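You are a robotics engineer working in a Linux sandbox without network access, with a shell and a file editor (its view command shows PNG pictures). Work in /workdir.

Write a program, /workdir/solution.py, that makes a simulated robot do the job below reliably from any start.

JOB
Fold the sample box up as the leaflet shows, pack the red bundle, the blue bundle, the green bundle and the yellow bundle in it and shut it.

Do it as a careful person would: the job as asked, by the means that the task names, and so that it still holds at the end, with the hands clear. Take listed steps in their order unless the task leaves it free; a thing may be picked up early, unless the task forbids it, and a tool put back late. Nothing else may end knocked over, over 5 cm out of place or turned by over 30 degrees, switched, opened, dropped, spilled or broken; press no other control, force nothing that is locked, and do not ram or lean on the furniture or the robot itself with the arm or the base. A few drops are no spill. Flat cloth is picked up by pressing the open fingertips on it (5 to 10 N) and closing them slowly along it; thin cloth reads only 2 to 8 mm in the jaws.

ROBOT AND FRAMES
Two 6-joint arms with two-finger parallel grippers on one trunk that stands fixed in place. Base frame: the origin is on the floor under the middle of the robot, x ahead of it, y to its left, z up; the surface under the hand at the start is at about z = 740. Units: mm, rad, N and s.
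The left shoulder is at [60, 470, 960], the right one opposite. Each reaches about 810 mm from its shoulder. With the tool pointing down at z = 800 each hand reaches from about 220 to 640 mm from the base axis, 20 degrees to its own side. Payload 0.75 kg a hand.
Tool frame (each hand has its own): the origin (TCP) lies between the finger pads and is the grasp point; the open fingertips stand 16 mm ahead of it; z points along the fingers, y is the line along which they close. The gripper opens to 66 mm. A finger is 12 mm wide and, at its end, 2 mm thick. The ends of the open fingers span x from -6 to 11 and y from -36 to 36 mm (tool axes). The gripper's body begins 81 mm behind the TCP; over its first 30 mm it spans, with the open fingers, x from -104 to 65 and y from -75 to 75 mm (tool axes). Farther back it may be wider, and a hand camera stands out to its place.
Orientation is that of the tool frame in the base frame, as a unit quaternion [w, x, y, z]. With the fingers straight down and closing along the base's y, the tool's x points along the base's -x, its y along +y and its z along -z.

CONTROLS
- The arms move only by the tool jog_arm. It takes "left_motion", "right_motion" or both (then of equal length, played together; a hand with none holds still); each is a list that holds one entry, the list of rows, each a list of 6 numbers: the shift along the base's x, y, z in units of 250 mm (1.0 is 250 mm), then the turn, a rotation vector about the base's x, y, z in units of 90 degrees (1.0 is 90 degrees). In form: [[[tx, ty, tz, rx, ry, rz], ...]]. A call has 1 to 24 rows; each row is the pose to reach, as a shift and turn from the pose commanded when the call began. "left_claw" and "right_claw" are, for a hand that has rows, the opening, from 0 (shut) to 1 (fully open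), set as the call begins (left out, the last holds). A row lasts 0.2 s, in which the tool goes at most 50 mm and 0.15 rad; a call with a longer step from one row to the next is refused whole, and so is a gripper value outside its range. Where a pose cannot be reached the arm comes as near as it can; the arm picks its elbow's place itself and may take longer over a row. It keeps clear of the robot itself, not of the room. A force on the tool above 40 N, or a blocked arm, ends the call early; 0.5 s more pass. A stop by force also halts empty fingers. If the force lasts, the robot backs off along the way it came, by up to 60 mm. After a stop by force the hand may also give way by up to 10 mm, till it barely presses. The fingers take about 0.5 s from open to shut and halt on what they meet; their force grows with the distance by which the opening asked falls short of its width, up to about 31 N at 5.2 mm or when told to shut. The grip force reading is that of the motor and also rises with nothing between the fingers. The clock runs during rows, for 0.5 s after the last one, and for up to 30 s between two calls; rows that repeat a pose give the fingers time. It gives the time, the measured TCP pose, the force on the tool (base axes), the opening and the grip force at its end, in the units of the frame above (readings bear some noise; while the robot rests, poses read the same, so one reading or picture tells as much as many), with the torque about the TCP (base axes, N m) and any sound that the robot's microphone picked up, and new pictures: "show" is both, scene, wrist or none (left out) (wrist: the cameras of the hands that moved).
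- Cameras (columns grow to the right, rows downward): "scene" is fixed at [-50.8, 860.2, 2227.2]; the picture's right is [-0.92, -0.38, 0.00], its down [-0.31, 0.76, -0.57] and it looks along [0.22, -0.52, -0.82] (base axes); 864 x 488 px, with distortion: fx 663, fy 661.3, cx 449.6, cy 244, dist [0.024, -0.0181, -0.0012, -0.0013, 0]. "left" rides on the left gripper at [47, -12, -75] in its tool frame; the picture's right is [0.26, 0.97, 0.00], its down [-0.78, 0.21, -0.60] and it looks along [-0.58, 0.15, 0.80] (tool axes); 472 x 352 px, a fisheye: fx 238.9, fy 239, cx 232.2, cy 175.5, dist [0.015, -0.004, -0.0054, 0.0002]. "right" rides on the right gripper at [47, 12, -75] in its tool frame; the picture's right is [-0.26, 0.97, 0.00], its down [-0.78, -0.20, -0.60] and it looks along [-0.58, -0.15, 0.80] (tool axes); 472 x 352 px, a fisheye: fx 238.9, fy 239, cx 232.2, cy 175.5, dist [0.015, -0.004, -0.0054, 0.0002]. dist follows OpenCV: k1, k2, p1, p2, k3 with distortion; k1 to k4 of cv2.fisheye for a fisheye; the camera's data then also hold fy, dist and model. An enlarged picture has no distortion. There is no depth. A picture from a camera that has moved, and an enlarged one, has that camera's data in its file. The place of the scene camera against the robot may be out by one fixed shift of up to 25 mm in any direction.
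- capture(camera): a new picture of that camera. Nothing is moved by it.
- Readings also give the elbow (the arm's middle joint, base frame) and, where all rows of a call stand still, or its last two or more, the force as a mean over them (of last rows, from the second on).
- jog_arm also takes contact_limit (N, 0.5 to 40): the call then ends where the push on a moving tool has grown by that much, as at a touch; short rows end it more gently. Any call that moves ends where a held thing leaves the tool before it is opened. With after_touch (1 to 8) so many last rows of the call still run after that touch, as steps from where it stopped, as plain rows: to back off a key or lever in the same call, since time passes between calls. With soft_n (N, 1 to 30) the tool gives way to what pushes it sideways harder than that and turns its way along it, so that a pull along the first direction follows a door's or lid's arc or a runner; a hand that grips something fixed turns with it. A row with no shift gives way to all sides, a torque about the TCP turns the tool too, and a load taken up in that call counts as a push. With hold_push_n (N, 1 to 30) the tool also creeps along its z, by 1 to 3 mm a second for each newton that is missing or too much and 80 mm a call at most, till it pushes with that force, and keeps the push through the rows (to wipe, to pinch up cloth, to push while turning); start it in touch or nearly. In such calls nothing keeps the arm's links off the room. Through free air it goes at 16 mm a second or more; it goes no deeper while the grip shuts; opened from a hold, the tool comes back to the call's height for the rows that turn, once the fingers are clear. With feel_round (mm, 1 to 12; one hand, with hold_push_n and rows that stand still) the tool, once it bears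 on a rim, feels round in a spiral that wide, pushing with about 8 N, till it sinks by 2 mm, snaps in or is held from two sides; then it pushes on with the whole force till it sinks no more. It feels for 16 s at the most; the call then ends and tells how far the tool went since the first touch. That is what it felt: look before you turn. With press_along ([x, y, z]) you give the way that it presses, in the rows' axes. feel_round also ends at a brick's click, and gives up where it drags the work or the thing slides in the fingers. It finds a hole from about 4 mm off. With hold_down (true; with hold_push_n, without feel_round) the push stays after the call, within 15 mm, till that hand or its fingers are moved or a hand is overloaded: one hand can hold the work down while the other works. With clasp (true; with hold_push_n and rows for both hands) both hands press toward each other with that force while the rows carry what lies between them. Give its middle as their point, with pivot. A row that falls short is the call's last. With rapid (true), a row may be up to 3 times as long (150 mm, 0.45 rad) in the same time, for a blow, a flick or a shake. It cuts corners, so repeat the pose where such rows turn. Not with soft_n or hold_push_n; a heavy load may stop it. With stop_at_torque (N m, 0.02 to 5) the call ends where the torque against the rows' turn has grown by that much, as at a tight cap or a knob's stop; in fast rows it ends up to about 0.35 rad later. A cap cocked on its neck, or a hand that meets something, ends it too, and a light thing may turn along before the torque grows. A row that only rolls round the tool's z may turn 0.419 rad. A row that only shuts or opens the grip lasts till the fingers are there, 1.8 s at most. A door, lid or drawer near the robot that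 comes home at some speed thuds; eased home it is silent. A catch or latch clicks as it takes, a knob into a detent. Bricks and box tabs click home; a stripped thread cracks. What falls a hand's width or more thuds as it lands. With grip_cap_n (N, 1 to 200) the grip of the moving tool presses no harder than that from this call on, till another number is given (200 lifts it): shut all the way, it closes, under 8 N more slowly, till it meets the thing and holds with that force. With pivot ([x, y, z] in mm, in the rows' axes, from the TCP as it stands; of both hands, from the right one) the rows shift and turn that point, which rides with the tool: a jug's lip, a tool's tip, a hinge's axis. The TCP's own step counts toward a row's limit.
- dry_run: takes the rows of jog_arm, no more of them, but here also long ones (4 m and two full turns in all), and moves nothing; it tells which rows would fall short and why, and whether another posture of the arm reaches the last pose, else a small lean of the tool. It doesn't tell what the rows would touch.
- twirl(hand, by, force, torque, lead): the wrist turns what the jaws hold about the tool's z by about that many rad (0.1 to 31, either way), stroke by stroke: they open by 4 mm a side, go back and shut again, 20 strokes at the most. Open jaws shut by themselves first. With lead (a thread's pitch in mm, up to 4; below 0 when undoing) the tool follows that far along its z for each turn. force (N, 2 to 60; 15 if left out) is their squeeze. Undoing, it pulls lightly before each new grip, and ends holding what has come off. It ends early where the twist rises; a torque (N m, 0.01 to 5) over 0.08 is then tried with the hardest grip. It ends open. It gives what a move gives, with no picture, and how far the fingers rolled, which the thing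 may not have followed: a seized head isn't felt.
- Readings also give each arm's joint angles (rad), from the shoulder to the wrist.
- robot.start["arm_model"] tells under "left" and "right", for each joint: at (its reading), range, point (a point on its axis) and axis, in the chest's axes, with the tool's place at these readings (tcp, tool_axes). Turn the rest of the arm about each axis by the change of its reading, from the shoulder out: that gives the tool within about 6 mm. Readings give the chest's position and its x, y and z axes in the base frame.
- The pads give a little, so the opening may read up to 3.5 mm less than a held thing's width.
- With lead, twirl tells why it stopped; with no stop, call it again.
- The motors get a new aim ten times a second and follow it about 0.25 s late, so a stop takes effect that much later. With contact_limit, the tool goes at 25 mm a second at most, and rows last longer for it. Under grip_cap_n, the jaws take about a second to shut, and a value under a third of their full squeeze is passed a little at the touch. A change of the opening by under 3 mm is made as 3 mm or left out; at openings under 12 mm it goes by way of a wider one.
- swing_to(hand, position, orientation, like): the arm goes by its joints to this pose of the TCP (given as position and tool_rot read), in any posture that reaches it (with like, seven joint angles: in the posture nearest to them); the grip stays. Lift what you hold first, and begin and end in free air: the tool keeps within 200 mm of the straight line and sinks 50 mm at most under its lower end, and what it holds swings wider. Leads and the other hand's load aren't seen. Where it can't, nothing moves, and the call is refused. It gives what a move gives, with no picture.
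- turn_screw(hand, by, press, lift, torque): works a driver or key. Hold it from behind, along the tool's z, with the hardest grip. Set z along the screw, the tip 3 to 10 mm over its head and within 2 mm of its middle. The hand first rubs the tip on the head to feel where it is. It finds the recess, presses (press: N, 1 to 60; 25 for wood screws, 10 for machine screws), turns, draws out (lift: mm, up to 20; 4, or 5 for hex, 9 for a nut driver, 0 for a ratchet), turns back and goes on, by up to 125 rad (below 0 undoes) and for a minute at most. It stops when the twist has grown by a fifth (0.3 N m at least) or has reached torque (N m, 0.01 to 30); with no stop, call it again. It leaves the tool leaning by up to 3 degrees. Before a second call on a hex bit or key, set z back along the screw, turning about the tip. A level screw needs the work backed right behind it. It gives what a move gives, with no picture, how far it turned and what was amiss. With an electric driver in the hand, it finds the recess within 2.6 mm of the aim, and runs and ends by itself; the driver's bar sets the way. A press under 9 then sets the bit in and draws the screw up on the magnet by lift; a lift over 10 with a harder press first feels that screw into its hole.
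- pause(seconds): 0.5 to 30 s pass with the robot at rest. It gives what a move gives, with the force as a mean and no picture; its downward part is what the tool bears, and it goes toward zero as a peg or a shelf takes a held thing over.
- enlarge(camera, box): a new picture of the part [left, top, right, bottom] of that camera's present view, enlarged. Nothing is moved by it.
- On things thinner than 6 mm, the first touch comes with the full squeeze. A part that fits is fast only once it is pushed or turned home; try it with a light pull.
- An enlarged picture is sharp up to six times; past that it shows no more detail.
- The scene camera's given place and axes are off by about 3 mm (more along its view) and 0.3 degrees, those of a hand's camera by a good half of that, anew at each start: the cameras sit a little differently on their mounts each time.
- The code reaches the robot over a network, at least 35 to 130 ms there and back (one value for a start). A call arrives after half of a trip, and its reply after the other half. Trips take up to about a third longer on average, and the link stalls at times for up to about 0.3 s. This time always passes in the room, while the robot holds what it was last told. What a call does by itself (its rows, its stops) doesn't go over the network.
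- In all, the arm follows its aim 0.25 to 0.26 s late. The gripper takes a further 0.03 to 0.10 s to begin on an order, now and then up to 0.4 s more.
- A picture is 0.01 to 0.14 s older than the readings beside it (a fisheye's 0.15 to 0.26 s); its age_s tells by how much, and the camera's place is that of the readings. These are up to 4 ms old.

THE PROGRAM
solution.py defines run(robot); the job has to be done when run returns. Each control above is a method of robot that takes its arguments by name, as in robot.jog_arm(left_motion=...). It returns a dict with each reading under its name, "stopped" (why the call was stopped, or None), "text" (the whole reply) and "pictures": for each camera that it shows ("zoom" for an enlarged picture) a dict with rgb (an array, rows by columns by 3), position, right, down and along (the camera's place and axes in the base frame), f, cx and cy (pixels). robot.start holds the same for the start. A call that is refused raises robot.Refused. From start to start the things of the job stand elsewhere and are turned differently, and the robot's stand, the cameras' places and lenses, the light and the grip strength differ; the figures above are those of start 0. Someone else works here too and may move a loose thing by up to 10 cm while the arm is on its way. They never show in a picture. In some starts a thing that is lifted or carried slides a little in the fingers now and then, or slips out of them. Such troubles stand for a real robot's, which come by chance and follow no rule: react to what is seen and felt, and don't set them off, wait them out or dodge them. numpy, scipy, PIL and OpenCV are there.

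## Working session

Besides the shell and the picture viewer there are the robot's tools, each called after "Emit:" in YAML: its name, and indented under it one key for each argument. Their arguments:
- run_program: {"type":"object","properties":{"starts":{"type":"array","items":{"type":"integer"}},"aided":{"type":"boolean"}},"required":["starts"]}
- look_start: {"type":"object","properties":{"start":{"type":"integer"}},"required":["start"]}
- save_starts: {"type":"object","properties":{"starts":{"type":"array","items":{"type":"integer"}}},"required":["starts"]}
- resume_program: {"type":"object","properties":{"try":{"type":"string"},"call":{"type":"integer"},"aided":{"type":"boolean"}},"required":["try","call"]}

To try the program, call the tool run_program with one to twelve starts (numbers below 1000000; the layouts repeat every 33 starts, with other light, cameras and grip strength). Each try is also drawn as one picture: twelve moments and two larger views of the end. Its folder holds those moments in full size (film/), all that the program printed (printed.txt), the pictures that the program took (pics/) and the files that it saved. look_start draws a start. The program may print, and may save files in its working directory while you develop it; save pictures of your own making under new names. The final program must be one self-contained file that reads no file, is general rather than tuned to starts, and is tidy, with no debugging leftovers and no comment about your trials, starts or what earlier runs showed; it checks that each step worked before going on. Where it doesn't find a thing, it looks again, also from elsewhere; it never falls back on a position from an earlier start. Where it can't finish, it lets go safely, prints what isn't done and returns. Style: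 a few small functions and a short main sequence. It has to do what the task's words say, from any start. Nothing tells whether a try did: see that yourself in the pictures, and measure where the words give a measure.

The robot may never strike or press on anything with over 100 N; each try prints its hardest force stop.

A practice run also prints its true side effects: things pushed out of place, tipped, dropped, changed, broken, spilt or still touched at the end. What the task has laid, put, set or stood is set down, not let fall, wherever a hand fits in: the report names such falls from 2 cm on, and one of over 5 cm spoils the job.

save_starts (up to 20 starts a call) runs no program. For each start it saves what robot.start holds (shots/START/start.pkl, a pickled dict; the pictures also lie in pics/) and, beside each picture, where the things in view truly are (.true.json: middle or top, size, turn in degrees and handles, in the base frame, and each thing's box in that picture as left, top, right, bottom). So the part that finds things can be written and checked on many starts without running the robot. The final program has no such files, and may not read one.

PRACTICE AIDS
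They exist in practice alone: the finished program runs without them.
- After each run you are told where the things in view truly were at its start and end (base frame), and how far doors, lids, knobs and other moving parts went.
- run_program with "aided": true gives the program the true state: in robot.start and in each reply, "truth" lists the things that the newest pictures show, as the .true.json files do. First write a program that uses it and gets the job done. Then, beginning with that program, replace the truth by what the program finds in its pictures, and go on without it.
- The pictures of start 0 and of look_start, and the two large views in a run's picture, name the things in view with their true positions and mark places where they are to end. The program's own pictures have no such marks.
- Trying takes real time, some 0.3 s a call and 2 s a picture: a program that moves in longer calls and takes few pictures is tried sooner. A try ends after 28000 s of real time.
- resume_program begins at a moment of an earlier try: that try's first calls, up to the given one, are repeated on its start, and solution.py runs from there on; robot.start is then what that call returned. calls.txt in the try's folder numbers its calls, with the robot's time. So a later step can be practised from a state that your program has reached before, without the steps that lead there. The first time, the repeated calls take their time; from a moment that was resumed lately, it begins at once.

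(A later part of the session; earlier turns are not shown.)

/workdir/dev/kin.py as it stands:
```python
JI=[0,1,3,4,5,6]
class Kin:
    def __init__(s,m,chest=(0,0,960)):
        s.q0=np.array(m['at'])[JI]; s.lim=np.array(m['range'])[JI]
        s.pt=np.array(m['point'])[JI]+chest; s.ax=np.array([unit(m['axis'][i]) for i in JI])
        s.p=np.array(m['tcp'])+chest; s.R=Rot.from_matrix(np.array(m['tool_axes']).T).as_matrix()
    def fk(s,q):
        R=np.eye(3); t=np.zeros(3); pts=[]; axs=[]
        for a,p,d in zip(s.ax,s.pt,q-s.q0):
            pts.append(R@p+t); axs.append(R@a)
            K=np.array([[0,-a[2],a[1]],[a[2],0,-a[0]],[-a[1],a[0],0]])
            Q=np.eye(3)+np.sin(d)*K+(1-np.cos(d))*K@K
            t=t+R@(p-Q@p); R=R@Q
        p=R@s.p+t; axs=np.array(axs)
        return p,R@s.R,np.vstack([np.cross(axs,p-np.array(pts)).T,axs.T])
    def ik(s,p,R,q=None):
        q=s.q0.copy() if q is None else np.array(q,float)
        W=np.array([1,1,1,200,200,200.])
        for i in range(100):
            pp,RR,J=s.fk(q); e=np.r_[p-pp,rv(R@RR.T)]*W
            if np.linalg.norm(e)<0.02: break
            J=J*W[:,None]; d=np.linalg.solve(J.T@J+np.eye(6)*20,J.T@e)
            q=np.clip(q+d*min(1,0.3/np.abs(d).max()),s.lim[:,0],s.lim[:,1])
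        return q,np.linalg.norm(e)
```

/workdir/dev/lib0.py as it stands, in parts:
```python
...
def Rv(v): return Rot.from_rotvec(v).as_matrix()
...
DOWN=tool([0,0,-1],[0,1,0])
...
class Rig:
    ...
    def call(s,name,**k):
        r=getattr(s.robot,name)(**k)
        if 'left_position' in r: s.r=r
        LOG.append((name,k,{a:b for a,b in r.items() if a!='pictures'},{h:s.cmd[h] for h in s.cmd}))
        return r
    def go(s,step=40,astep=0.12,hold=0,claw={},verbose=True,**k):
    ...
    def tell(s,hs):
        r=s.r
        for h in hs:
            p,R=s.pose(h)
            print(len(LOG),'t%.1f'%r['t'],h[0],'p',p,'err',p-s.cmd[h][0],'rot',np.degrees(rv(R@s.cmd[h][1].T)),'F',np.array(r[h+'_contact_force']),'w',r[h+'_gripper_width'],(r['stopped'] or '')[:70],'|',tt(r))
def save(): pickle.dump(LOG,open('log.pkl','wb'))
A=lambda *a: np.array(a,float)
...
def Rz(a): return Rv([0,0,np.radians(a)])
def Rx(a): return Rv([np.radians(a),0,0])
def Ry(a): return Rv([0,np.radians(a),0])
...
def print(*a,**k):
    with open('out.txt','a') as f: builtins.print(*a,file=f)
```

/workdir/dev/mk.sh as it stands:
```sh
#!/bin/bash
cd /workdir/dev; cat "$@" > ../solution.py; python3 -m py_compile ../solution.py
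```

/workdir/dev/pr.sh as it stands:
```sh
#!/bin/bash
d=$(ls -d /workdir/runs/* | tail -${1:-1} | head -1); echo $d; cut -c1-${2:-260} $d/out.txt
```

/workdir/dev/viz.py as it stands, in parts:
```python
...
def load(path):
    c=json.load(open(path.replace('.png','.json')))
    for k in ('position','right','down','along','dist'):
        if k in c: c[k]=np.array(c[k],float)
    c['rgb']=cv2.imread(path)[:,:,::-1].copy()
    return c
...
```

Emit:
run_program:
  starts: [0,13]
  aided: true

```text
start 0: the program ran to its end; ended at 73 s after 51 calls; force stops 0; side effects: none; picture: runs/007_start0/film.png
truly, at the start (base frame, mm): sample box middle [393.0, -12.0, 741.0], turned -179.0 degrees; bundle middle [324.0, 312.0, 752.0], turned -68.0 degrees; sample box inside top [393.0, -14.0, 743.0], turned -179.0 degrees; bundle middle [404.0, 286.0, 752.0], turned 99.0 degrees; bundle middle [435.0, -564.0, 752.0], turned 33.0 degrees; bundle middle [312.0, -465.0, 752.0], turned -85.0 degrees; sample box right side middle [271.0, -15.0, 741.0], turned to 0.0 degrees (shut 90.0, open 0.0); sample box right front ear middle [269.0, 102.0, 741.0], turned to -0.0 degrees (shut 90.0, open 0.0); sample box right back ear middle [274.0, -131.0, 741.0], turned to 0.0 degrees (shut 90.0, open 0.0); sample box right lid wing middle [287.0, -246.0, 741.0], turned to 0.0 degrees (shut 90.0, open 0.0); sample box back wall middle [395.0, -129.0, 741.0], turned to -0.0 degrees (shut 90.0, open 0.0); sample box front wall middle [390.0, 104.0, 741.0], turned to -0.0 degrees (shut 90.0, open 0.0); sample box lid middle [398.0, -240.0, 741.0], turned to 0.0 degrees (shut 90.0, open 0.0); sample box wall top middle [389.0, 132.0, 741.0], turned to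 -0.0 degrees (shut 90.0, open 0.0); sample box inner wall middle [388.0, 159.0, 741.0], turned to 0.0 degrees (shut 90.0, open 0.0); sample box lid flap middle [401.0, -346.0, 741.0], turned to 0.0 degrees (shut 90.0, open 0.0)
truly, at the end (base frame, mm): sample box middle [393.0, -12.0, 741.0], turned -179.0 degrees; bundle middle [324.0, 312.0, 752.0], turned -68.0 degrees; sample box inside top [393.0, -14.0, 743.0], turned -179.0 degrees; bundle middle [404.0, 286.0, 752.0], turned 99.0 degrees; bundle middle [435.0, -564.0, 752.0], turned 33.0 degrees; bundle middle [312.0, -465.0, 752.0], turned -85.0 degrees; sample box left front ear middle [511.0, 108.0, 741.0], turned to -0.0 degrees (shut 90.0, open 0.0); sample box right back ear middle [274.0, -131.0, 741.0], turned to 0.0 degrees (shut 90.0, open 0.0); sample box back wall middle [395.0, -129.0, 741.0], turned to -0.0 degrees (shut 90.0, open 0.0); sample box right lid wing middle [287.0, -246.0, 741.0], turned to 0.0 degrees (shut 90.0, open 0.0); sample box left side middle [514.0, -9.0, 741.0], turned to 0.0 degrees (shut 90.0, open 0.0); sample box lid middle [398.0, -240.0, 741.0], turned to 0.0 degrees (shut 90.0, open 0.0); sample box front wall middle [390.0, 104.0, 741.0], turned to -0.0 degrees (shut 90.0, open 0.0); sample box wall top middle [389.0, 132.0, 741.0], turned to -0.0 degrees (shut 90.0, open 0.0); sample box inner wall middle [388.0, 159.0, 741.0], turned to 0.0 degrees (shut 90.0, open 0.0); sample box right side middle [271.0, -15.0, 741.0], turned to 0.0 degrees (shut 90.0, open 0.0)
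truly, parts that move: sample box right side turns from 90 (shut) to 0 (open) degrees: 0 at the start, 0 to 0 on the way, 0 at the end; sample box right front ear turns from 90 (shut) to 0 (open) degrees: -0 at the start, -0 to -0 on the way, -0 at the end; sample box right back ear turns from 90 (shut) to 0 (open) degrees: 0 at the start, 0 to 0 on the way, 0 at the end; sample box right lid wing turns from 90 (shut) to 0 (open) degrees: 0 at the start, 0 to 0 on the way, 0 at the end; sample box back wall turns from 90 (shut) to 0 (open) degrees: -0 at the start, -0 to -0 on the way, -0 at the end; sample box front wall turns from 90 (shut) to 0 (open) degrees: -0 at the start, -0 to -0 on the way, -0 at the end; sample box lid turns from 90 (shut) to 0 (open) degrees: 0 at the start, 0 to 0 on the way, 0 at the end; sample box wall top turns from 90 (shut) to 0 (open) degrees: -0 at the start, -0 to -0 on the way, -0 at the end

start 13: the program ran to its end; ended at 72 s after 51 calls; force stops 0; side effects: none; picture: runs/007_start13/film.png
truly, at the start (base frame, mm): sample box middle [407.0, 94.0, 741.0], turned -174.0 degrees; bundle middle [498.0, 373.0, 752.0], turned -1.0 degrees; sample box inside top [407.0, 92.0, 743.0], turned -174.0 degrees; bundle middle [550.0, 304.0, 752.0], turned 4.0 degrees; bundle middle [420.0, -371.0, 752.0], turned -102.0 degrees; bundle middle [515.0, -348.0, 752.0], turned 180.0 degrees; sample box right lid wing middle [320.0, -147.0, 741.0], turned to 0.0 degrees (shut 90.0, open 0.0); sample box right back ear middle [298.0, -34.0, 741.0], turned to 0.0 degrees (shut 90.0, open 0.0); sample box lid middle [430.0, -132.0, 741.0], turned to 0.0 degrees (shut 90.0, open 0.0); sample box back wall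 middle [419.0, -22.0, 741.0], turned to -0.0 degrees (shut 90.0, open 0.0); sample box lid flap middle [441.0, -238.0, 741.0], turned to 0.0 degrees (shut 90.0, open 0.0); sample box right side middle [286.0, 81.0, 741.0], turned to 0.0 degrees (shut 90.0, open 0.0); sample box left lid wing middle [541.0, -124.0, 741.0], turned to 0.0 degrees (shut 90.0, open 0.0); sample box right front ear middle [274.0, 198.0, 741.0], turned to -0.0 degrees (shut 90.0, open 0.0); sample box left back ear middle [539.0, -8.0, 741.0], turned to 0.0 degrees (shut 90.0, open 0.0); sample box front wall middle [394.0, 210.0, 741.0], turned to -0.0 degrees (shut 90.0, open 0.0)
truly, at the end (base frame, mm): sample box middle [407.0, 94.0, 741.0], turned -174.0 degrees; bundle middle [498.0, 373.0, 752.0], turned -1.0 degrees; sample box inside top [407.0, 92.0, 743.0], turned -174.0 degrees; bundle middle [550.0, 304.0, 752.0], turned 4.0 degrees; bundle middle [420.0, -371.0, 752.0], turned -102.0 degrees; bundle middle [515.0, -348.0, 752.0], turned 180.0 degrees; sample box left side middle [527.0, 107.0, 741.0], turned to 0.0 degrees (shut 90.0, open 0.0); sample box right lid wing middle [320.0, -147.0, 741.0], turned to 0.0 degrees (shut 90.0, open 0.0); sample box left back ear middle [539.0, -8.0, 741.0], turned to 0.0 degrees (shut 90.0, open 0.0); sample box lid middle [430.0, -132.0, 741.0], turned to 0.0 degrees (shut 90.0, open 0.0); sample box left front ear middle [515.0, 223.0, 741.0], turned to -0.0 degrees (shut 90.0, open 0.0); sample box right back ear middle [298.0, -34.0, 741.0], turned to 0.0 degrees (shut 90.0, open 0.0); sample box lid flap middle [441.0, -238.0, 741.0], turned to 0.0 degrees (shut 90.0, open 0.0); sample box back wall middle [419.0, -22.0,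 741.0], turned to -0.0 degrees (shut 90.0, open 0.0); sample box front wall middle [394.0, 210.0, 741.0], turned to -0.0 degrees (shut 90.0, open 0.0); sample box wall top middle [392.0, 237.0, 741.0], turned to -0.0 degrees (shut 90.0, open 0.0)
truly, parts that move: sample box right lid wing turns from 90 (shut) to 0 (open) degrees: 0 at the start, 0 to 0 on the way, 0 at the end; sample box right back ear turns from 90 (shut) to 0 (open) degrees: 0 at the start, 0 to 0 on the way, 0 at the end; sample box lid turns from 90 (shut) to 0 (open) degrees: 0 at the start, 0 to 0 on the way, 0 at the end; sample box back wall turns from 90 (shut) to 0 (open) degrees: -0 at the start, -0 to -0 on the way, -0 at the end; sample box lid flap turns from 90 (shut) to 0 (open) degrees: 0 at the start, 0 to 0 on the way, 0 at the end; sample box right side turns from 90 (shut) to 0 (open) degrees: 0 at the start, 0 to 0 on the way, 0 at the end; sample box left lid wing turns from 90 (shut) to 0 (open) degrees: 0 at the start, 0 to 0 on the way, 0 at the end; sample box right front ear turns from 90 (shut) to 0 (open) degrees: -0 at the start, -0 to -0 on the way, -0 at the end
```

```bash
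cd /workdir/dev; ./pr.sh 2 | sed 's/array//g; s/[(),]//g; s/\. / /g; s/  */ /g' ; ./pr.sh 1 | sed 's/array//g; s/[(),]//g; s/\. / /g; s/  */ /g' | head -17
```

```text
/workdir/runs/007_start0
1 t3.6 l p [417.6 151.2 866.3] err [-2.4 1.2 6.3] rot [-0.1 2 0.3] F [ 0.5 -1.6 3.9] w 66.0 | 393-12741 y-179 t0
1 t3.6 r p [ 416.4 -201.1 863.2] err [-3.6 -1.1 3.2] rot [0.5 1.5 0 ] F [-2.1 -0.2 3.2] w 66.0 | 393-12741 y-179 t0
0.070 'l' [-13 -17 -9 16 31 -17.] 'r' [ -9 -21 -11 17 24 -16.] [ 9.4 -9.1 -3 ]
0.000 'l' [ -8 2 -7 28 49 -14.] 'r' [ -9 2 -1 27 33 -18.] [-9.6 7.6 1.1]
0.000 'l' [ -8 2 -7 28 49 -14.] 'r' [ -9 2 -2 27 33 -18.] [-8.6 6.7 1.5]
-0.070 'l' [-11 1 -6 33 51 -22.] 'r' [ -7 -0 -2 26 35 -20.] [-10.4 6.9 1.8]
0.000 'l' [-13 -18 -12 24 35 -28.] 'r' [-12 -21 -11 20 23 -27.] [11.2 -8 -3 ]
pause 'l' [-13 -17 -10 24 35 -28.] 'r' [-12 -19 -9 22 25 -27.] [ 7.7 -6.7 -1.6]
0.005 'l' [-15 -18 -13 21 35 -24.] 'r' [-14 -21 -11 17 21 -19.] [10.2 -9.1 -4 ]
0.010 'l' [-14 -20 -13 18 35 -27.] 'r' [-17 -24 -12 24 29 -24.] [11 -8.1 -3.1]
0.015 'l' [-16 -21 -16 23 41 -23.] 'r' [-15 -24 -10 21 24 -28.] [ 9.4 -8.1 -3.6]
0.020 'l' [-14 -19 -14 18 36 -23.] 'r' [-11 -22 -10 23 22 -27.] [10.6 -8.2 -1.8]
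0.010 'l' [ -7 -9 -4 28 44 -13.] 'r' [ -3 -10 -0 22 27 -17.] [-4.6 3 -1.1]
0.000 'l' [ -6 1 -5 24 40 -17.] 'r' [-2 -0 1 22 28 -9.] [-2.7 2.5 0.4]
-0.010 'l' [-10 0 -5 31 45 -19.] 'r' [ -4 -0 -1 23 31 -15.] [-7.5 6.4 0.5]
-0.020 'l' [ -7 3 -1 29 43 -20.] 'r' [ -4 1 2 26 31 -19.] [-10.5 7.7 0.7]
-0.030 'l' [ -8 1 -5 28 47 -15.] 'r' [ -5 -0 -0 28 30 -18.] [-9.6 7.2 0.4]
-0.040 'l' [ -6 1 -7 26 45 -16.] 'r' [ -5 2 1 27 30 -22.] [-8.2 5.4 1.4]
18 t27.3 l p [297.5 104 848.3] err [-2.5 4 -1.7] rot [ 1.1 2.3 -0.3] F [ 5.8 -10.9 -2.6] w 66.0 | 393-12741 y-179 t0
18 t27.3 r p [ 473.7 -171.9 849.2] err [-6.3 -1.9 -0.8] rot [-0.2 1.8 0.4] F [-9.7 -4.3 1.9] w 66.0 | 393-12741 y-179 t0
0.070 'l' [-13 -2 -6 36 23 -44.] 'r' [ -9 -31 -17 16 31 -16.] [ 3.3 -9.7 -2.8]
0.000 'l' [-11 16 6 48 29 -42.] 'r' [ -7 -3 2 21 31 -12.] [-4.7 8.7 2 ]
0.000 'l' [-11 16 6 46 29 -42.] 'r' [ -7 -3 1 21 31 -12.] [-4.7 7.3 1.7]
-0.070 'l' [ -9 16 6 52 29 -50.] 'r' [ -6 -2 1 25 37 -19.] [-4.6 7.6 1.8]
0.000 'l' [-14 -5 -6 44 20 -59.] 'r' [ -7 -29 -15 14 33 -12.] [ 5.9 -9.7 -4.7]
pause 'l' [-14 -3 -3 44 22 -58.] 'r' [ -7 -27 -13 16 33 -14.] [ 4.3 -6.7 -3.5]
0.005 'l' [-18 -7 -8 41 22 -56.] 'r' [-12 -32 -17 11 37 -17.] [ 6.2 -8.5 -3.6]
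0.010 'l' [-17 -6 -11 38 26 -50.] 'r' [-13 -30 -16 14 35 -13.] [ 5.7 -9.3 -3.6]
0.015 'l' [-14 -4 -6 35 21 -48.] 'r' [ -9 -28 -11 9 27 -17.] [ 5.3 -8.2 -2.9]
0.020 'l' [-19 -4 -9 42 23 -51.] 'r' [-14 -28 -12 13 31 -22.] [ 4.8 -8.8 -3.6]
0.010 'l' [ -9 6 1 47 24 -45.] 'r' [ -4 -18 -2 20 35 -12.] [ 0.4 -2.9 -1.6]
0.000 'l' [-11 16 6 53 27 -51.] 'r' [-1 -8 -1 16 35 -9.] [-5.8 7.9 0 ]
-0.010 'l' [-10 19 11 47 23 -42.] 'r' [-0 -3 -2 15 38 -6.] [-4.8 6.9 1.4]
-0.020 'l' [ -5 18 10 44 29 -41.] 'r' [ -4 -2 1 17 32 -11.] [-5.4 8.5 0.8]
-0.030 'l' [ -9 20 10 50 25 -45.] 'r' [-3 -2 -1 14 40 -8.] [-5.5 7.8 0.8]
-0.040 'l' [ -8 14 6 46 30 -46.] 'r' [ -1 -3 2 17 33 -12.] [-5.2 7.7 1.5]
35 t50.8 l p [495.8 96.1 848.2] err [-4.2 6.1 -1.8] rot [ 0.4 2.3 -0.4] F [-12.3 9.4 0.2] w 66.0 | 393-12741 y-179 t0
35 t50.8 r p [ 297.8 -154.1 846.2] err [-2.2 -4.1 -3.8] rot [-0.3 1.8 0.3] F [ 5 7.8 -3.6] w 66.0 | 393-12741 y-179 t0
0.070 'l' [ -9 -35 -27 9 45 -7.] 'r' [-13 -4 -0 22 10 -38.] [ 12.6 -10.6 -4.1]
0.000 'l' [-10 -8 -15 16 54 -5.] 'r' [ -9 11 9 41 15 -40.] [-6.4 5.1 1.5]
0.000 'l' [-10 -8 -15 18 49 -7.] 'r' [ -9 11 9 41 15 -40.] [-3.4 1.7 2.1]
-0.070 'l' [-12 -15 -25 18 65 -7.] 'r' [ -9 13 11 47 10 -46.] [-12.8 7.8 1.6]
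0.000 'l' [-10 -38 -25 11 47 -17.] 'r' [-13 -8 4 31 3 -41.] [14.1 -9.9 -4.2]
pause 'l' [-10 -34 -24 13 47 -15.] 'r' [-13 -6 4 36 5 -41.] [12.6 -8.1 -4.5]
0.005 'l' [-15 -36 -23 11 42 -15.] 'r' [-16 -6 -0 36 5 -46.] [15.3 -9.6 -3.4]
0.010 'l' [-15 -30 -16 15 41 -18.] 'r' [-18 -7 1 35 3 -51.] [13.7 -8.6 -3.6]
0.015 'l' [-15 -34 -20 15 48 -15.] 'r' [-17 -5 1 33 5 -46.] [11.7 -8 -3.5]
0.020 'l' [-16 -35 -23 16 50 -18.] 'r' [-17 -7 -1 32 4 -49.] [ 9.1 -5.4 -3.9]
0.010 'l' [ -6 -25 -13 19 46 -5.] 'r' [ -7 3 9 42 12 -39.] [ 4.6 -3.8 -2.8]
0.000 'l' [ -7 -15 -10 18 47 -8.] 'r' [ -2 10 7 36 19 -33.] [-1.6 0 -0.4]
-0.010 'l' [-9 -5 -5 20 50 -9.] 'r' [ -6 11 8 39 13 -40.] [-13.5 7.6 2.4]
-0.020 'l' [ -6 -7 -14 17 58 -4.] 'r' [ -7 12 11 40 16 -41.] [-13.7 7.3 0.9]
-0.030 'l' [ -5 -10 -18 15 61 -3.] 'r' [ -7 10 6 45 21 -43.] [-13.7 8.6 0.6]
-0.040 'l' [ -8 -8 -12 23 56 -10.] 'r' [ -2 13 9 38 17 -40.] [-13 8.1 2 ]
/workdir/runs/007_start13
1 t3.6 l p [413.7 151.6 859.5] err [-6.3 1.6 -0.5] rot [ 0.1 1.7 -0.2] F [-8.5 7 0.8] w 65.9 | 40794741 y-174 t0
1 t3.6 r p [ 419.2 -200.2 865.2] err [-0.8 -0.2 5.2] rot [0.2 1.9 0.2] F [-0.3 0.1 3.1] w 65.9 | 40794741 y-174 t0
0.070 'l' [-10 -20 -4 18 17 -17.] 'r' [-13 -28 -25 18 37 -22.] [ 9.4 -9 -2.1]
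0.000 'l' [ -3 1 5 24 31 -10.] 'r' [ -8 -7 -15 27 44 -13.] [-8.7 5.9 0.9]
0.000 'l' [ -3 1 5 24 31 -10.] 'r' [ -8 -7 -15 27 44 -13.] [-8.3 6.1 1.3]
-0.070 'l' [ -4 -1 -2 29 33 -19.] 'r' [ -6 -0 -4 31 40 -21.] [-10 6.2 1.5]
0.000 'l' [ -6 -29 -20 22 31 -12.] 'r' [ -9 -26 -21 22 35 -25.] [ 7.9 -8 -3.9]
pause 'l' [ -6 -27 -18 22 33 -14.] 'r' [ -9 -24 -20 22 35 -25.] [ 6.9 -7.3 -2.8]
0.005 'l' [-11 -30 -19 22 30 -19.] 'r' [-11 -28 -25 20 39 -19.] [10 -8.5 -3.6]
0.010 'l' [-14 -28 -16 21 27 -22.] 'r' [-14 -24 -18 28 34 -21.] [10.5 -7 -4.9]
0.015 'l' [-14 -26 -10 21 22 -23.] 'r' [-16 -24 -21 26 39 -24.] [ 9.5 -8.2 -3.4]
0.020 'l' [-14 -25 -10 19 20 -18.] 'r' [-12 -24 -19 21 32 -22.] [ 9.9 -8.1 -3.7]
0.010 'l' [ -4 -15 -0 22 25 -11.] 'r' [ -4 -14 -9 28 41 -12.] [-0.6 0.1 -1.6]
0.000 'l' [ -6 -5 1 25 24 -15.] 'r' [ -2 -4 -9 29 44 -16.] [-4.5 3.8 0.2]
-0.010 'l' [ -7 -1 3 25 27 -12.] 'r' [ -3 -2 -10 27 42 -13.] [-8.6 5.5 0.7]
-0.020 'l' [ -4 2 2 23 27 -13.] 'r' [ -2 -3 -10 26 43 -15.] [-9.6 7.2 1.1]
```

```bash
cd /workdir/dev; cat >> lib0.py <<'E'
def Rq(R): x,y,z,w=Rot.from_matrix(R).as_quat(); return [float(v) for v in (w,x,y,z)]
def swing(g,h,p,R):
    r=g.call('swing_to',hand=h,position=[float(v) for v in p],orientation=Rq(R)); g.cmd[h]=(np.array(p,float),R); g.tell([h]); return r
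E
cat > e4.py <<'E'
def run(robot):
    g=Rig(robot); rng=np.random.default_rng(1)
    K={h:Kin(robot.start['arm_model'][h]) for h in('left','right')}
    swing(g,'left',A(350,200,1000),DOWN); swing(g,'right',A(350,-200,1000),DOWN)
    for i in range(36):
        tg={}
        for h,s in(('left',1),('right',-1)):
            while 1:
                p=A(rng.uniform(300,520),s*rng.uniform(140,220),rng.uniform(800,920))
                R=Rx(-s*rng.uniform(-10,30))@Ry(rng.uniform(-20,20))@Rz(-s*rng.uniform(40,110))@DOWN
                q,e=K[h].ik(p,R)
                if e<0.1 and q[2]>0.6: break
            tg[h]=(p,R)
        g.go(**tg,hold=2,show='wrist')
    save()
E
./mk.sh lib0.py kin.py e4.py
```

```text
(no output)
```

Emit:
run_program:
  starts: [0,13]
  aided: true

```text
start 0: the program ran to its end; ended at 91 s after 38 calls; force stops 0; side effects: none; picture: runs/008_start0/film.png
truly, at the start (base frame, mm): sample box middle [393.0, -12.0, 741.0], turned -179.0 degrees; bundle middle [324.0, 312.0, 752.0], turned -68.0 degrees; sample box inside top [393.0, -14.0, 743.0], turned -179.0 degrees; bundle middle [404.0, 286.0, 752.0], turned 99.0 degrees; bundle middle [435.0, -564.0, 752.0], turned 33.0 degrees; bundle middle [312.0, -465.0, 752.0], turned -85.0 degrees; sample box right side middle [271.0, -15.0, 741.0], turned to 0.0 degrees (shut 90.0, open 0.0); sample box right front ear middle [269.0, 102.0, 741.0], turned to -0.0 degrees (shut 90.0, open 0.0); sample box right back ear middle [274.0, -131.0, 741.0], turned to 0.0 degrees (shut 90.0, open 0.0); sample box right lid wing middle [287.0, -246.0, 741.0], turned to 0.0 degrees (shut 90.0, open 0.0); sample box back wall middle [395.0, -129.0, 741.0], turned to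 -0.0 degrees (shut 90.0, open 0.0); sample box front wall middle [390.0, 104.0, 741.0], turned to -0.0 degrees (shut 90.0, open 0.0); sample box lid middle [398.0, -240.0, 741.0], turned to 0.0 degrees (shut 90.0, open 0.0); sample box wall top middle [389.0, 132.0, 741.0], turned to -0.0 degrees (shut 90.0, open 0.0); sample box inner wall middle [388.0, 159.0, 741.0], turned to 0.0 degrees (shut 90.0, open 0.0); sample box lid flap middle [401.0, -346.0, 741.0], turned to 0.0 degrees (shut 90.0, open 0.0)
truly, at the end (base frame, mm): sample box middle [393.0, -12.0, 741.0], turned -179.0 degrees; bundle middle [324.0, 312.0, 752.0], turned -68.0 degrees; sample box inside top [393.0, -14.0, 743.0], turned -179.0 degrees; bundle middle [404.0, 286.0, 752.0], turned 99.0 degrees; bundle middle [435.0, -564.0, 752.0], turned 33.0 degrees; bundle middle [312.0, -465.0, 752.0], turned -85.0 degrees; sample box inner wall middle [388.0, 159.0, 741.0], turned to 0.0 degrees (shut 90.0, open 0.0); sample box wall top middle [389.0, 132.0, 741.0], turned to -0.0 degrees (shut 90.0, open 0.0); sample box back wall middle [395.0, -129.0, 741.0], turned to -0.0 degrees (shut 90.0, open 0.0); sample box front wall middle [390.0, 104.0, 741.0], turned to -0.0 degrees (shut 90.0, open 0.0); sample box left front ear middle [511.0, 108.0, 741.0], turned to -0.0 degrees (shut 90.0, open 0.0); sample box lid middle [398.0, -240.0, 741.0], turned to 0.0 degrees (shut 90.0, open 0.0); sample box right back ear middle [274.0, -131.0, 741.0], turned to 0.0 degrees (shut 90.0, open 0.0); sample box right lid wing middle [287.0, -246.0, 741.0], turned to 0.0 degrees (shut 90.0, open 0.0); sample box left back ear middle [516.0, -125.0, 741.0], turned to 0.0 degrees (shut 90.0, open 0.0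); sample box left lid wing middle [509.0, -240.0, 741.0], turned to 0.0 degrees (shut 90.0, open 0.0)
truly, parts that move: sample box right side turns from 90 (shut) to 0 (open) degrees: 0 at the start, 0 to 0 on the way, 0 at the end; sample box right front ear turns from 90 (shut) to 0 (open) degrees: -0 at the start, -0 to -0 on the way, -0 at the end; sample box right back ear turns from 90 (shut) to 0 (open) degrees: 0 at the start, 0 to 0 on the way, 0 at the end; sample box right lid wing turns from 90 (shut) to 0 (open) degrees: 0 at the start, 0 to 0 on the way, 0 at the end; sample box back wall turns from 90 (shut) to 0 (open) degrees: -0 at the start, -0 to -0 on the way, -0 at the end; sample box front wall turns from 90 (shut) to 0 (open) degrees: -0 at the start, -0 to -0 on the way, -0 at the end; sample box lid turns from 90 (shut) to 0 (open) degrees: 0 at the start, 0 to 0 on the way, 0 at the end; sample box wall top turns from 90 (shut) to 0 (open) degrees: -0 at the start, -0 to -0 on the way, -0 at the end

start 13: the program ran to its end; ended at 90 s after 38 calls; force stops 0; side effects: none; picture: runs/008_start13/film.png
truly, at the start (base frame, mm): sample box middle [407.0, 94.0, 741.0], turned -174.0 degrees; bundle middle [498.0, 373.0, 752.0], turned -1.0 degrees; sample box inside top [407.0, 92.0, 743.0], turned -174.0 degrees; bundle middle [550.0, 304.0, 752.0], turned 4.0 degrees; bundle middle [420.0, -371.0, 752.0], turned -102.0 degrees; bundle middle [515.0, -348.0, 752.0], turned 180.0 degrees; sample box right lid wing middle [320.0, -147.0, 741.0], turned to 0.0 degrees (shut 90.0, open 0.0); sample box right back ear middle [298.0, -34.0, 741.0], turned to 0.0 degrees (shut 90.0, open 0.0); sample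 box lid middle [430.0, -132.0, 741.0], turned to 0.0 degrees (shut 90.0, open 0.0); sample box back wall middle [419.0, -22.0, 741.0], turned to -0.0 degrees (shut 90.0, open 0.0); sample box lid flap middle [441.0, -238.0, 741.0], turned to 0.0 degrees (shut 90.0, open 0.0); sample box right side middle [286.0, 81.0, 741.0], turned to 0.0 degrees (shut 90.0, open 0.0); sample box left lid wing middle [541.0, -124.0, 741.0], turned to 0.0 degrees (shut 90.0, open 0.0); sample box right front ear middle [274.0, 198.0, 741.0], turned to -0.0 degrees (shut 90.0, open 0.0); sample box left back ear middle [539.0, -8.0, 741.0], turned to 0.0 degrees (shut 90.0, open 0.0); sample box front wall middle [394.0, 210.0, 741.0], turned to -0.0 degrees (shut 90.0, open 0.0)
truly, at the end (base frame, mm): sample box middle [407.0, 94.0, 741.0], turned -174.0 degrees; bundle middle [498.0, 373.0, 752.0], turned -1.0 degrees; sample box inside top [407.0, 92.0, 743.0], turned -174.0 degrees; bundle middle [550.0, 304.0, 752.0], turned 4.0 degrees; bundle middle [420.0, -371.0, 752.0], turned -102.0 degrees; bundle middle [515.0, -348.0, 752.0], turned 180.0 degrees; sample box front wall middle [394.0, 210.0, 741.0], turned to -0.0 degrees (shut 90.0, open 0.0); sample box right lid wing middle [320.0, -147.0, 741.0], turned to 0.0 degrees (shut 90.0, open 0.0); sample box left front ear middle [515.0, 223.0, 741.0], turned to -0.0 degrees (shut 90.0, open 0.0); sample box wall top middle [392.0, 237.0, 741.0], turned to -0.0 degrees (shut 90.0, open 0.0); sample box lid middle [430.0, -132.0, 741.0], turned to 0.0 degrees (shut 90.0, open 0.0); sample box left side middle [527.0, 107.0, 741.0], turned to 0.0 degrees (shut 90.0, open 0.0); sample box inner wall middle [389.0, 265.0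, 741.0], turned to 0.0 degrees (shut 90.0, open 0.0); sample box lid flap middle [441.0, -238.0, 741.0], turned to 0.0 degrees (shut 90.0, open 0.0); sample box right back ear middle [298.0, -34.0, 741.0], turned to 0.0 degrees (shut 90.0, open 0.0); sample box back wall middle [419.0, -22.0, 741.0], turned to -0.0 degrees (shut 90.0, open 0.0)
truly, parts that move: sample box right lid wing turns from 90 (shut) to 0 (open) degrees: 0 at the start, 0 to 0 on the way, 0 at the end; sample box right back ear turns from 90 (shut) to 0 (open) degrees: 0 at the start, 0 to 0 on the way, 0 at the end; sample box lid turns from 90 (shut) to 0 (open) degrees: 0 at the start, 0 to 0 on the way, 0 at the end; sample box back wall turns from 90 (shut) to 0 (open) degrees: -0 at the start, -0 to -0 on the way, -0 at the end; sample box lid flap turns from 90 (shut) to 0 (open) degrees: 0 at the start, 0 to 0 on the way, 0 at the end; sample box right side turns from 90 (shut) to 0 (open) degrees: 0 at the start, 0 to 0 on the way, 0 at the end; sample box left lid wing turns from 90 (shut) to 0 (open) degrees: 0 at the start, 0 to 0 on the way, 0 at the end; sample box right front ear turns from 90 (shut) to 0 (open) degrees: -0 at the start, -0 to -0 on the way, -0 at the end
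```

```bash
cd /workdir/dev; ./pr.sh 2 130 | head -12
cat > /tmp/a.py <<'E'
exec(open('/workdir/dev/lib0.py').read()); exec(open('/workdir/dev/kin.py').read()); print=builtins.print
np.set_printoptions(precision=1)
for s in (0,13):
  st=pickle.load(open(f'/workdir/shots/{s}/start.pkl','rb'))
  L=pickle.load(open(f'/workdir/runs/008_start{s}/log.pkl','rb'))
  for h in ('left','right'):
    K=Kin(st['arm_model'][h]); D=[];X=[];G=[];prev=None
    for n,k,r,cmd in L:
        if n!='jog_arm': continue
        q=np.array(r[h+'_joint angles'])[JI]
        qc,e=K.ik(*cmd[h],q)
        rows=np.array(k[h+'_motion'][0]); 
        if prev is not None:
            j=len(rows)-4 if len(rows)>3 else None
            pp=(prev[0]+rows[j,:3]*250,Rv(rows[j,3:]*np.pi/2)@prev[1]) if j is not None else prev
            dq=qc-K.ik(*pp,qc)[0]
            p,R,J=K.fk(q); w=p-R[:,2]*150
            lev=np.array([np.cross(J[3:,i],-R[:,2]*120)[2]+J[2,i] for i in range(6)])/1000
            D.append((q-qc)*1000); X.append(dq); G.append(lev)
        prev=cmd[h]
    D=np.array(D);X=np.array(X);G=np.array(G)
    print(s,h)
    for j in range(6):
        m=np.abs(X[:,j])>0.008
        M=np.c_[np.ones(m.sum()),G[m,j]*(j>0),np.sign(X[m,j])]
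        c=np.linalg.lstsq(M,D[m,j],rcond=1e-6)[0]
        print('  j',j,m.sum(),'mean %.1f'%D[m,j].mean(),'lev %.2f..%.2f'%(G[:,j].min(),G[:,j].max()),c,'rms %.1f'%np.std(D[m,j]-M@c))
E
python3 /tmp/a.py
```

```text
/workdir/runs/008_start0
1 t1.7 l p [349.5 198.5 989.7] err [ -0.5  -1.5 -10.3] rot [1.  1.1 0.2] F [ 8.1 -8.8  2. ] w 66.0  | 393,-12,741 y-179 t0
2 t2.8 r p [ 348.1 -199.3  998.2] err [-1.9  0.7 -1.8] rot [-0.3  0.5 -0.3] F [0.3 0.7 3.7] w 66.0  | 393,-12,741 y-179 t0
3 t6.2 l p [409.5 217.3 813.6] err [-3.1  1.3 -3.7] rot [ 0.4  0.5 -0.1] F [-2.5 -0.1  4.2] w 66.0  | 393,-12,741 y-179 t0
3 t6.2 r p [ 476.5 -173.5  856.7] err [-5.6 -0.8 -9.3] rot [-0.7  1.1  0.1] F [-14.1 -10.2  -1.4] w 66.0  | 393,-12,741 y-179 t0
4 t8.4 l p [367.2 209.6 822.6] err [ -5.3   6.5 -13.8] rot [1.6 1.5 0. ] F [ 1.2  0.1 -6.7] w 66.0  | 393,-12,741 y-179 t0
4 t8.4 r p [ 344.2 -164.9  877.7] err [ -0.6  -3.9 -12.3] rot [-1.3  1.2 -0.7] F [ 7.   7.5 -2.7] w 66.0  | 393,-12,741 y-179 t0
5 t10.8 l p [504.4 199.7 855.8] err [-7.2  1.7 -9.1] rot [0.6 1.1 0.2] F [-10.2   7.2   0.4] w 66.0  | 393,-12,741 y-179 t0
5 t10.8 r p [ 407.4 -152.7  866.7] err [-6.1 -3.4 -8.1] rot [-1.2  1.   0.1] F [-7.7 -5.   3. ] w 66.0  | 393,-12,741 y-179 t0
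6 t13.1 l p [307.  184.9 844. ] err [ -1.7   2.6 -11.1] rot [ 1.2  0.7 -0.2] F [ 6.9 -6.4 -3.6] w 66.0  | 393,-12,741 y-179 t0
6 t13.1 r p [ 427.6 -165.9  890.5] err [ -2.8  -5.1 -10.3] rot [-1.   0.9 -0.1] F [-7.5 -5.4 -1.7] w 66.0  | 393,-12,741 y-179 t0
7 t15.1 l p [329.4 206.2 874.2] err [-3.1  0.6 -7.8] rot [ 1.   1.  -0.2] F [ 6.  -7.1 -1.1] w 66.0  | 393,-12,741 y-179 t0
0 left
  j 0 29 mean 1.8 lev 0.00..0.00 [ 1.2  0.  -3.3] rms 1.8
  j 1 30 mean 15.4 lev -0.55..-0.33 [ -5.1 -49.3 -12.3] rms 2.6
  j 2 33 mean 10.0 lev -0.29..-0.21 [ -6.2 -62.2  -8.8] rms 3.8
  j 3 35 mean -2.2 lev -0.02..0.04 [ -1.7 -73.1  -2. ] rms 3.2
  j 4 35 mean -0.4 lev -0.03..0.02 [ -0.3 -70.8  -2.8] rms 3.6
  j 5 33 mean 1.3 lev -0.00..0.00 [     0.9 -70123.8     -4. ] rms 3.9
0 right
  j 0 28 mean -0.9 lev 0.00..0.00 [-0.7  0.  -3.7] rms 2.1
  j 1 28 mean 17.1 lev -0.56..-0.33 [  6.3 -26.5 -11. ] rms 2.0
  j 2 32 mean 6.4 lev -0.29..-0.21 [  4.3 -14.3  -8.3] rms 2.7
  j 3 31 mean -1.4 lev -0.02..0.04 [ -0.3 -71.1  -4. ] rms 4.7
  j 4 31 mean 1.1 lev -0.03..0.03 [  0.2 -45.1  -2.7] rms 3.3
  j 5 31 mean -1.1 lev -0.00..0.00 [      1.9 -158740.6      -7.9] rms 5.9
13 left
  j 0 29 mean 1.7 lev 0.00..0.00 [ 0.8  0.  -5.3] rms 2.5
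  j 1 30 mean 16.0 lev -0.55..-0.33 [ -2.5 -44.8 -12.1] rms 2.6
  j 2 32 mean 8.9 lev -0.29..-0.21 [  3.5 -21.   -8.5] rms 4.6
  j 3 35 mean -1.8 lev -0.02..0.04 [  -0.8 -143.1   -2.2] rms 4.6
  j 4 35 mean 0.7 lev -0.03..0.02 [  0.7 -79.7  -2.4] rms 3.8
  j 5 33 mean 1.1 lev -0.00..0.00 [    0.7 62172.2    -5.6] rms 5.8
13 right
  j 0 28 mean -0.7 lev 0.00..0.00 [-0.4  0.  -3.3] rms 2.4
  j 1 28 mean 16.8 lev -0.56..-0.33 [  8.5 -21.  -11.4] rms 3.0
  j 2 32 mean 7.3 lev -0.29..-0.21 [-11.5 -80.8  -9.7] rms 4.8
  j 3 31 mean -2.0 lev -0.02..0.04 [ -1.1 -62.1  -2.9] rms 3.1
  j 4 31 mean 0.1 lev -0.03..0.03 [ -0.9 -90.   -2.8] rms 4.0
  j 5 31 mean 0.0 lev -0.00..0.00 [     0.6 -50890.4     -4.5] rms 3.8
```

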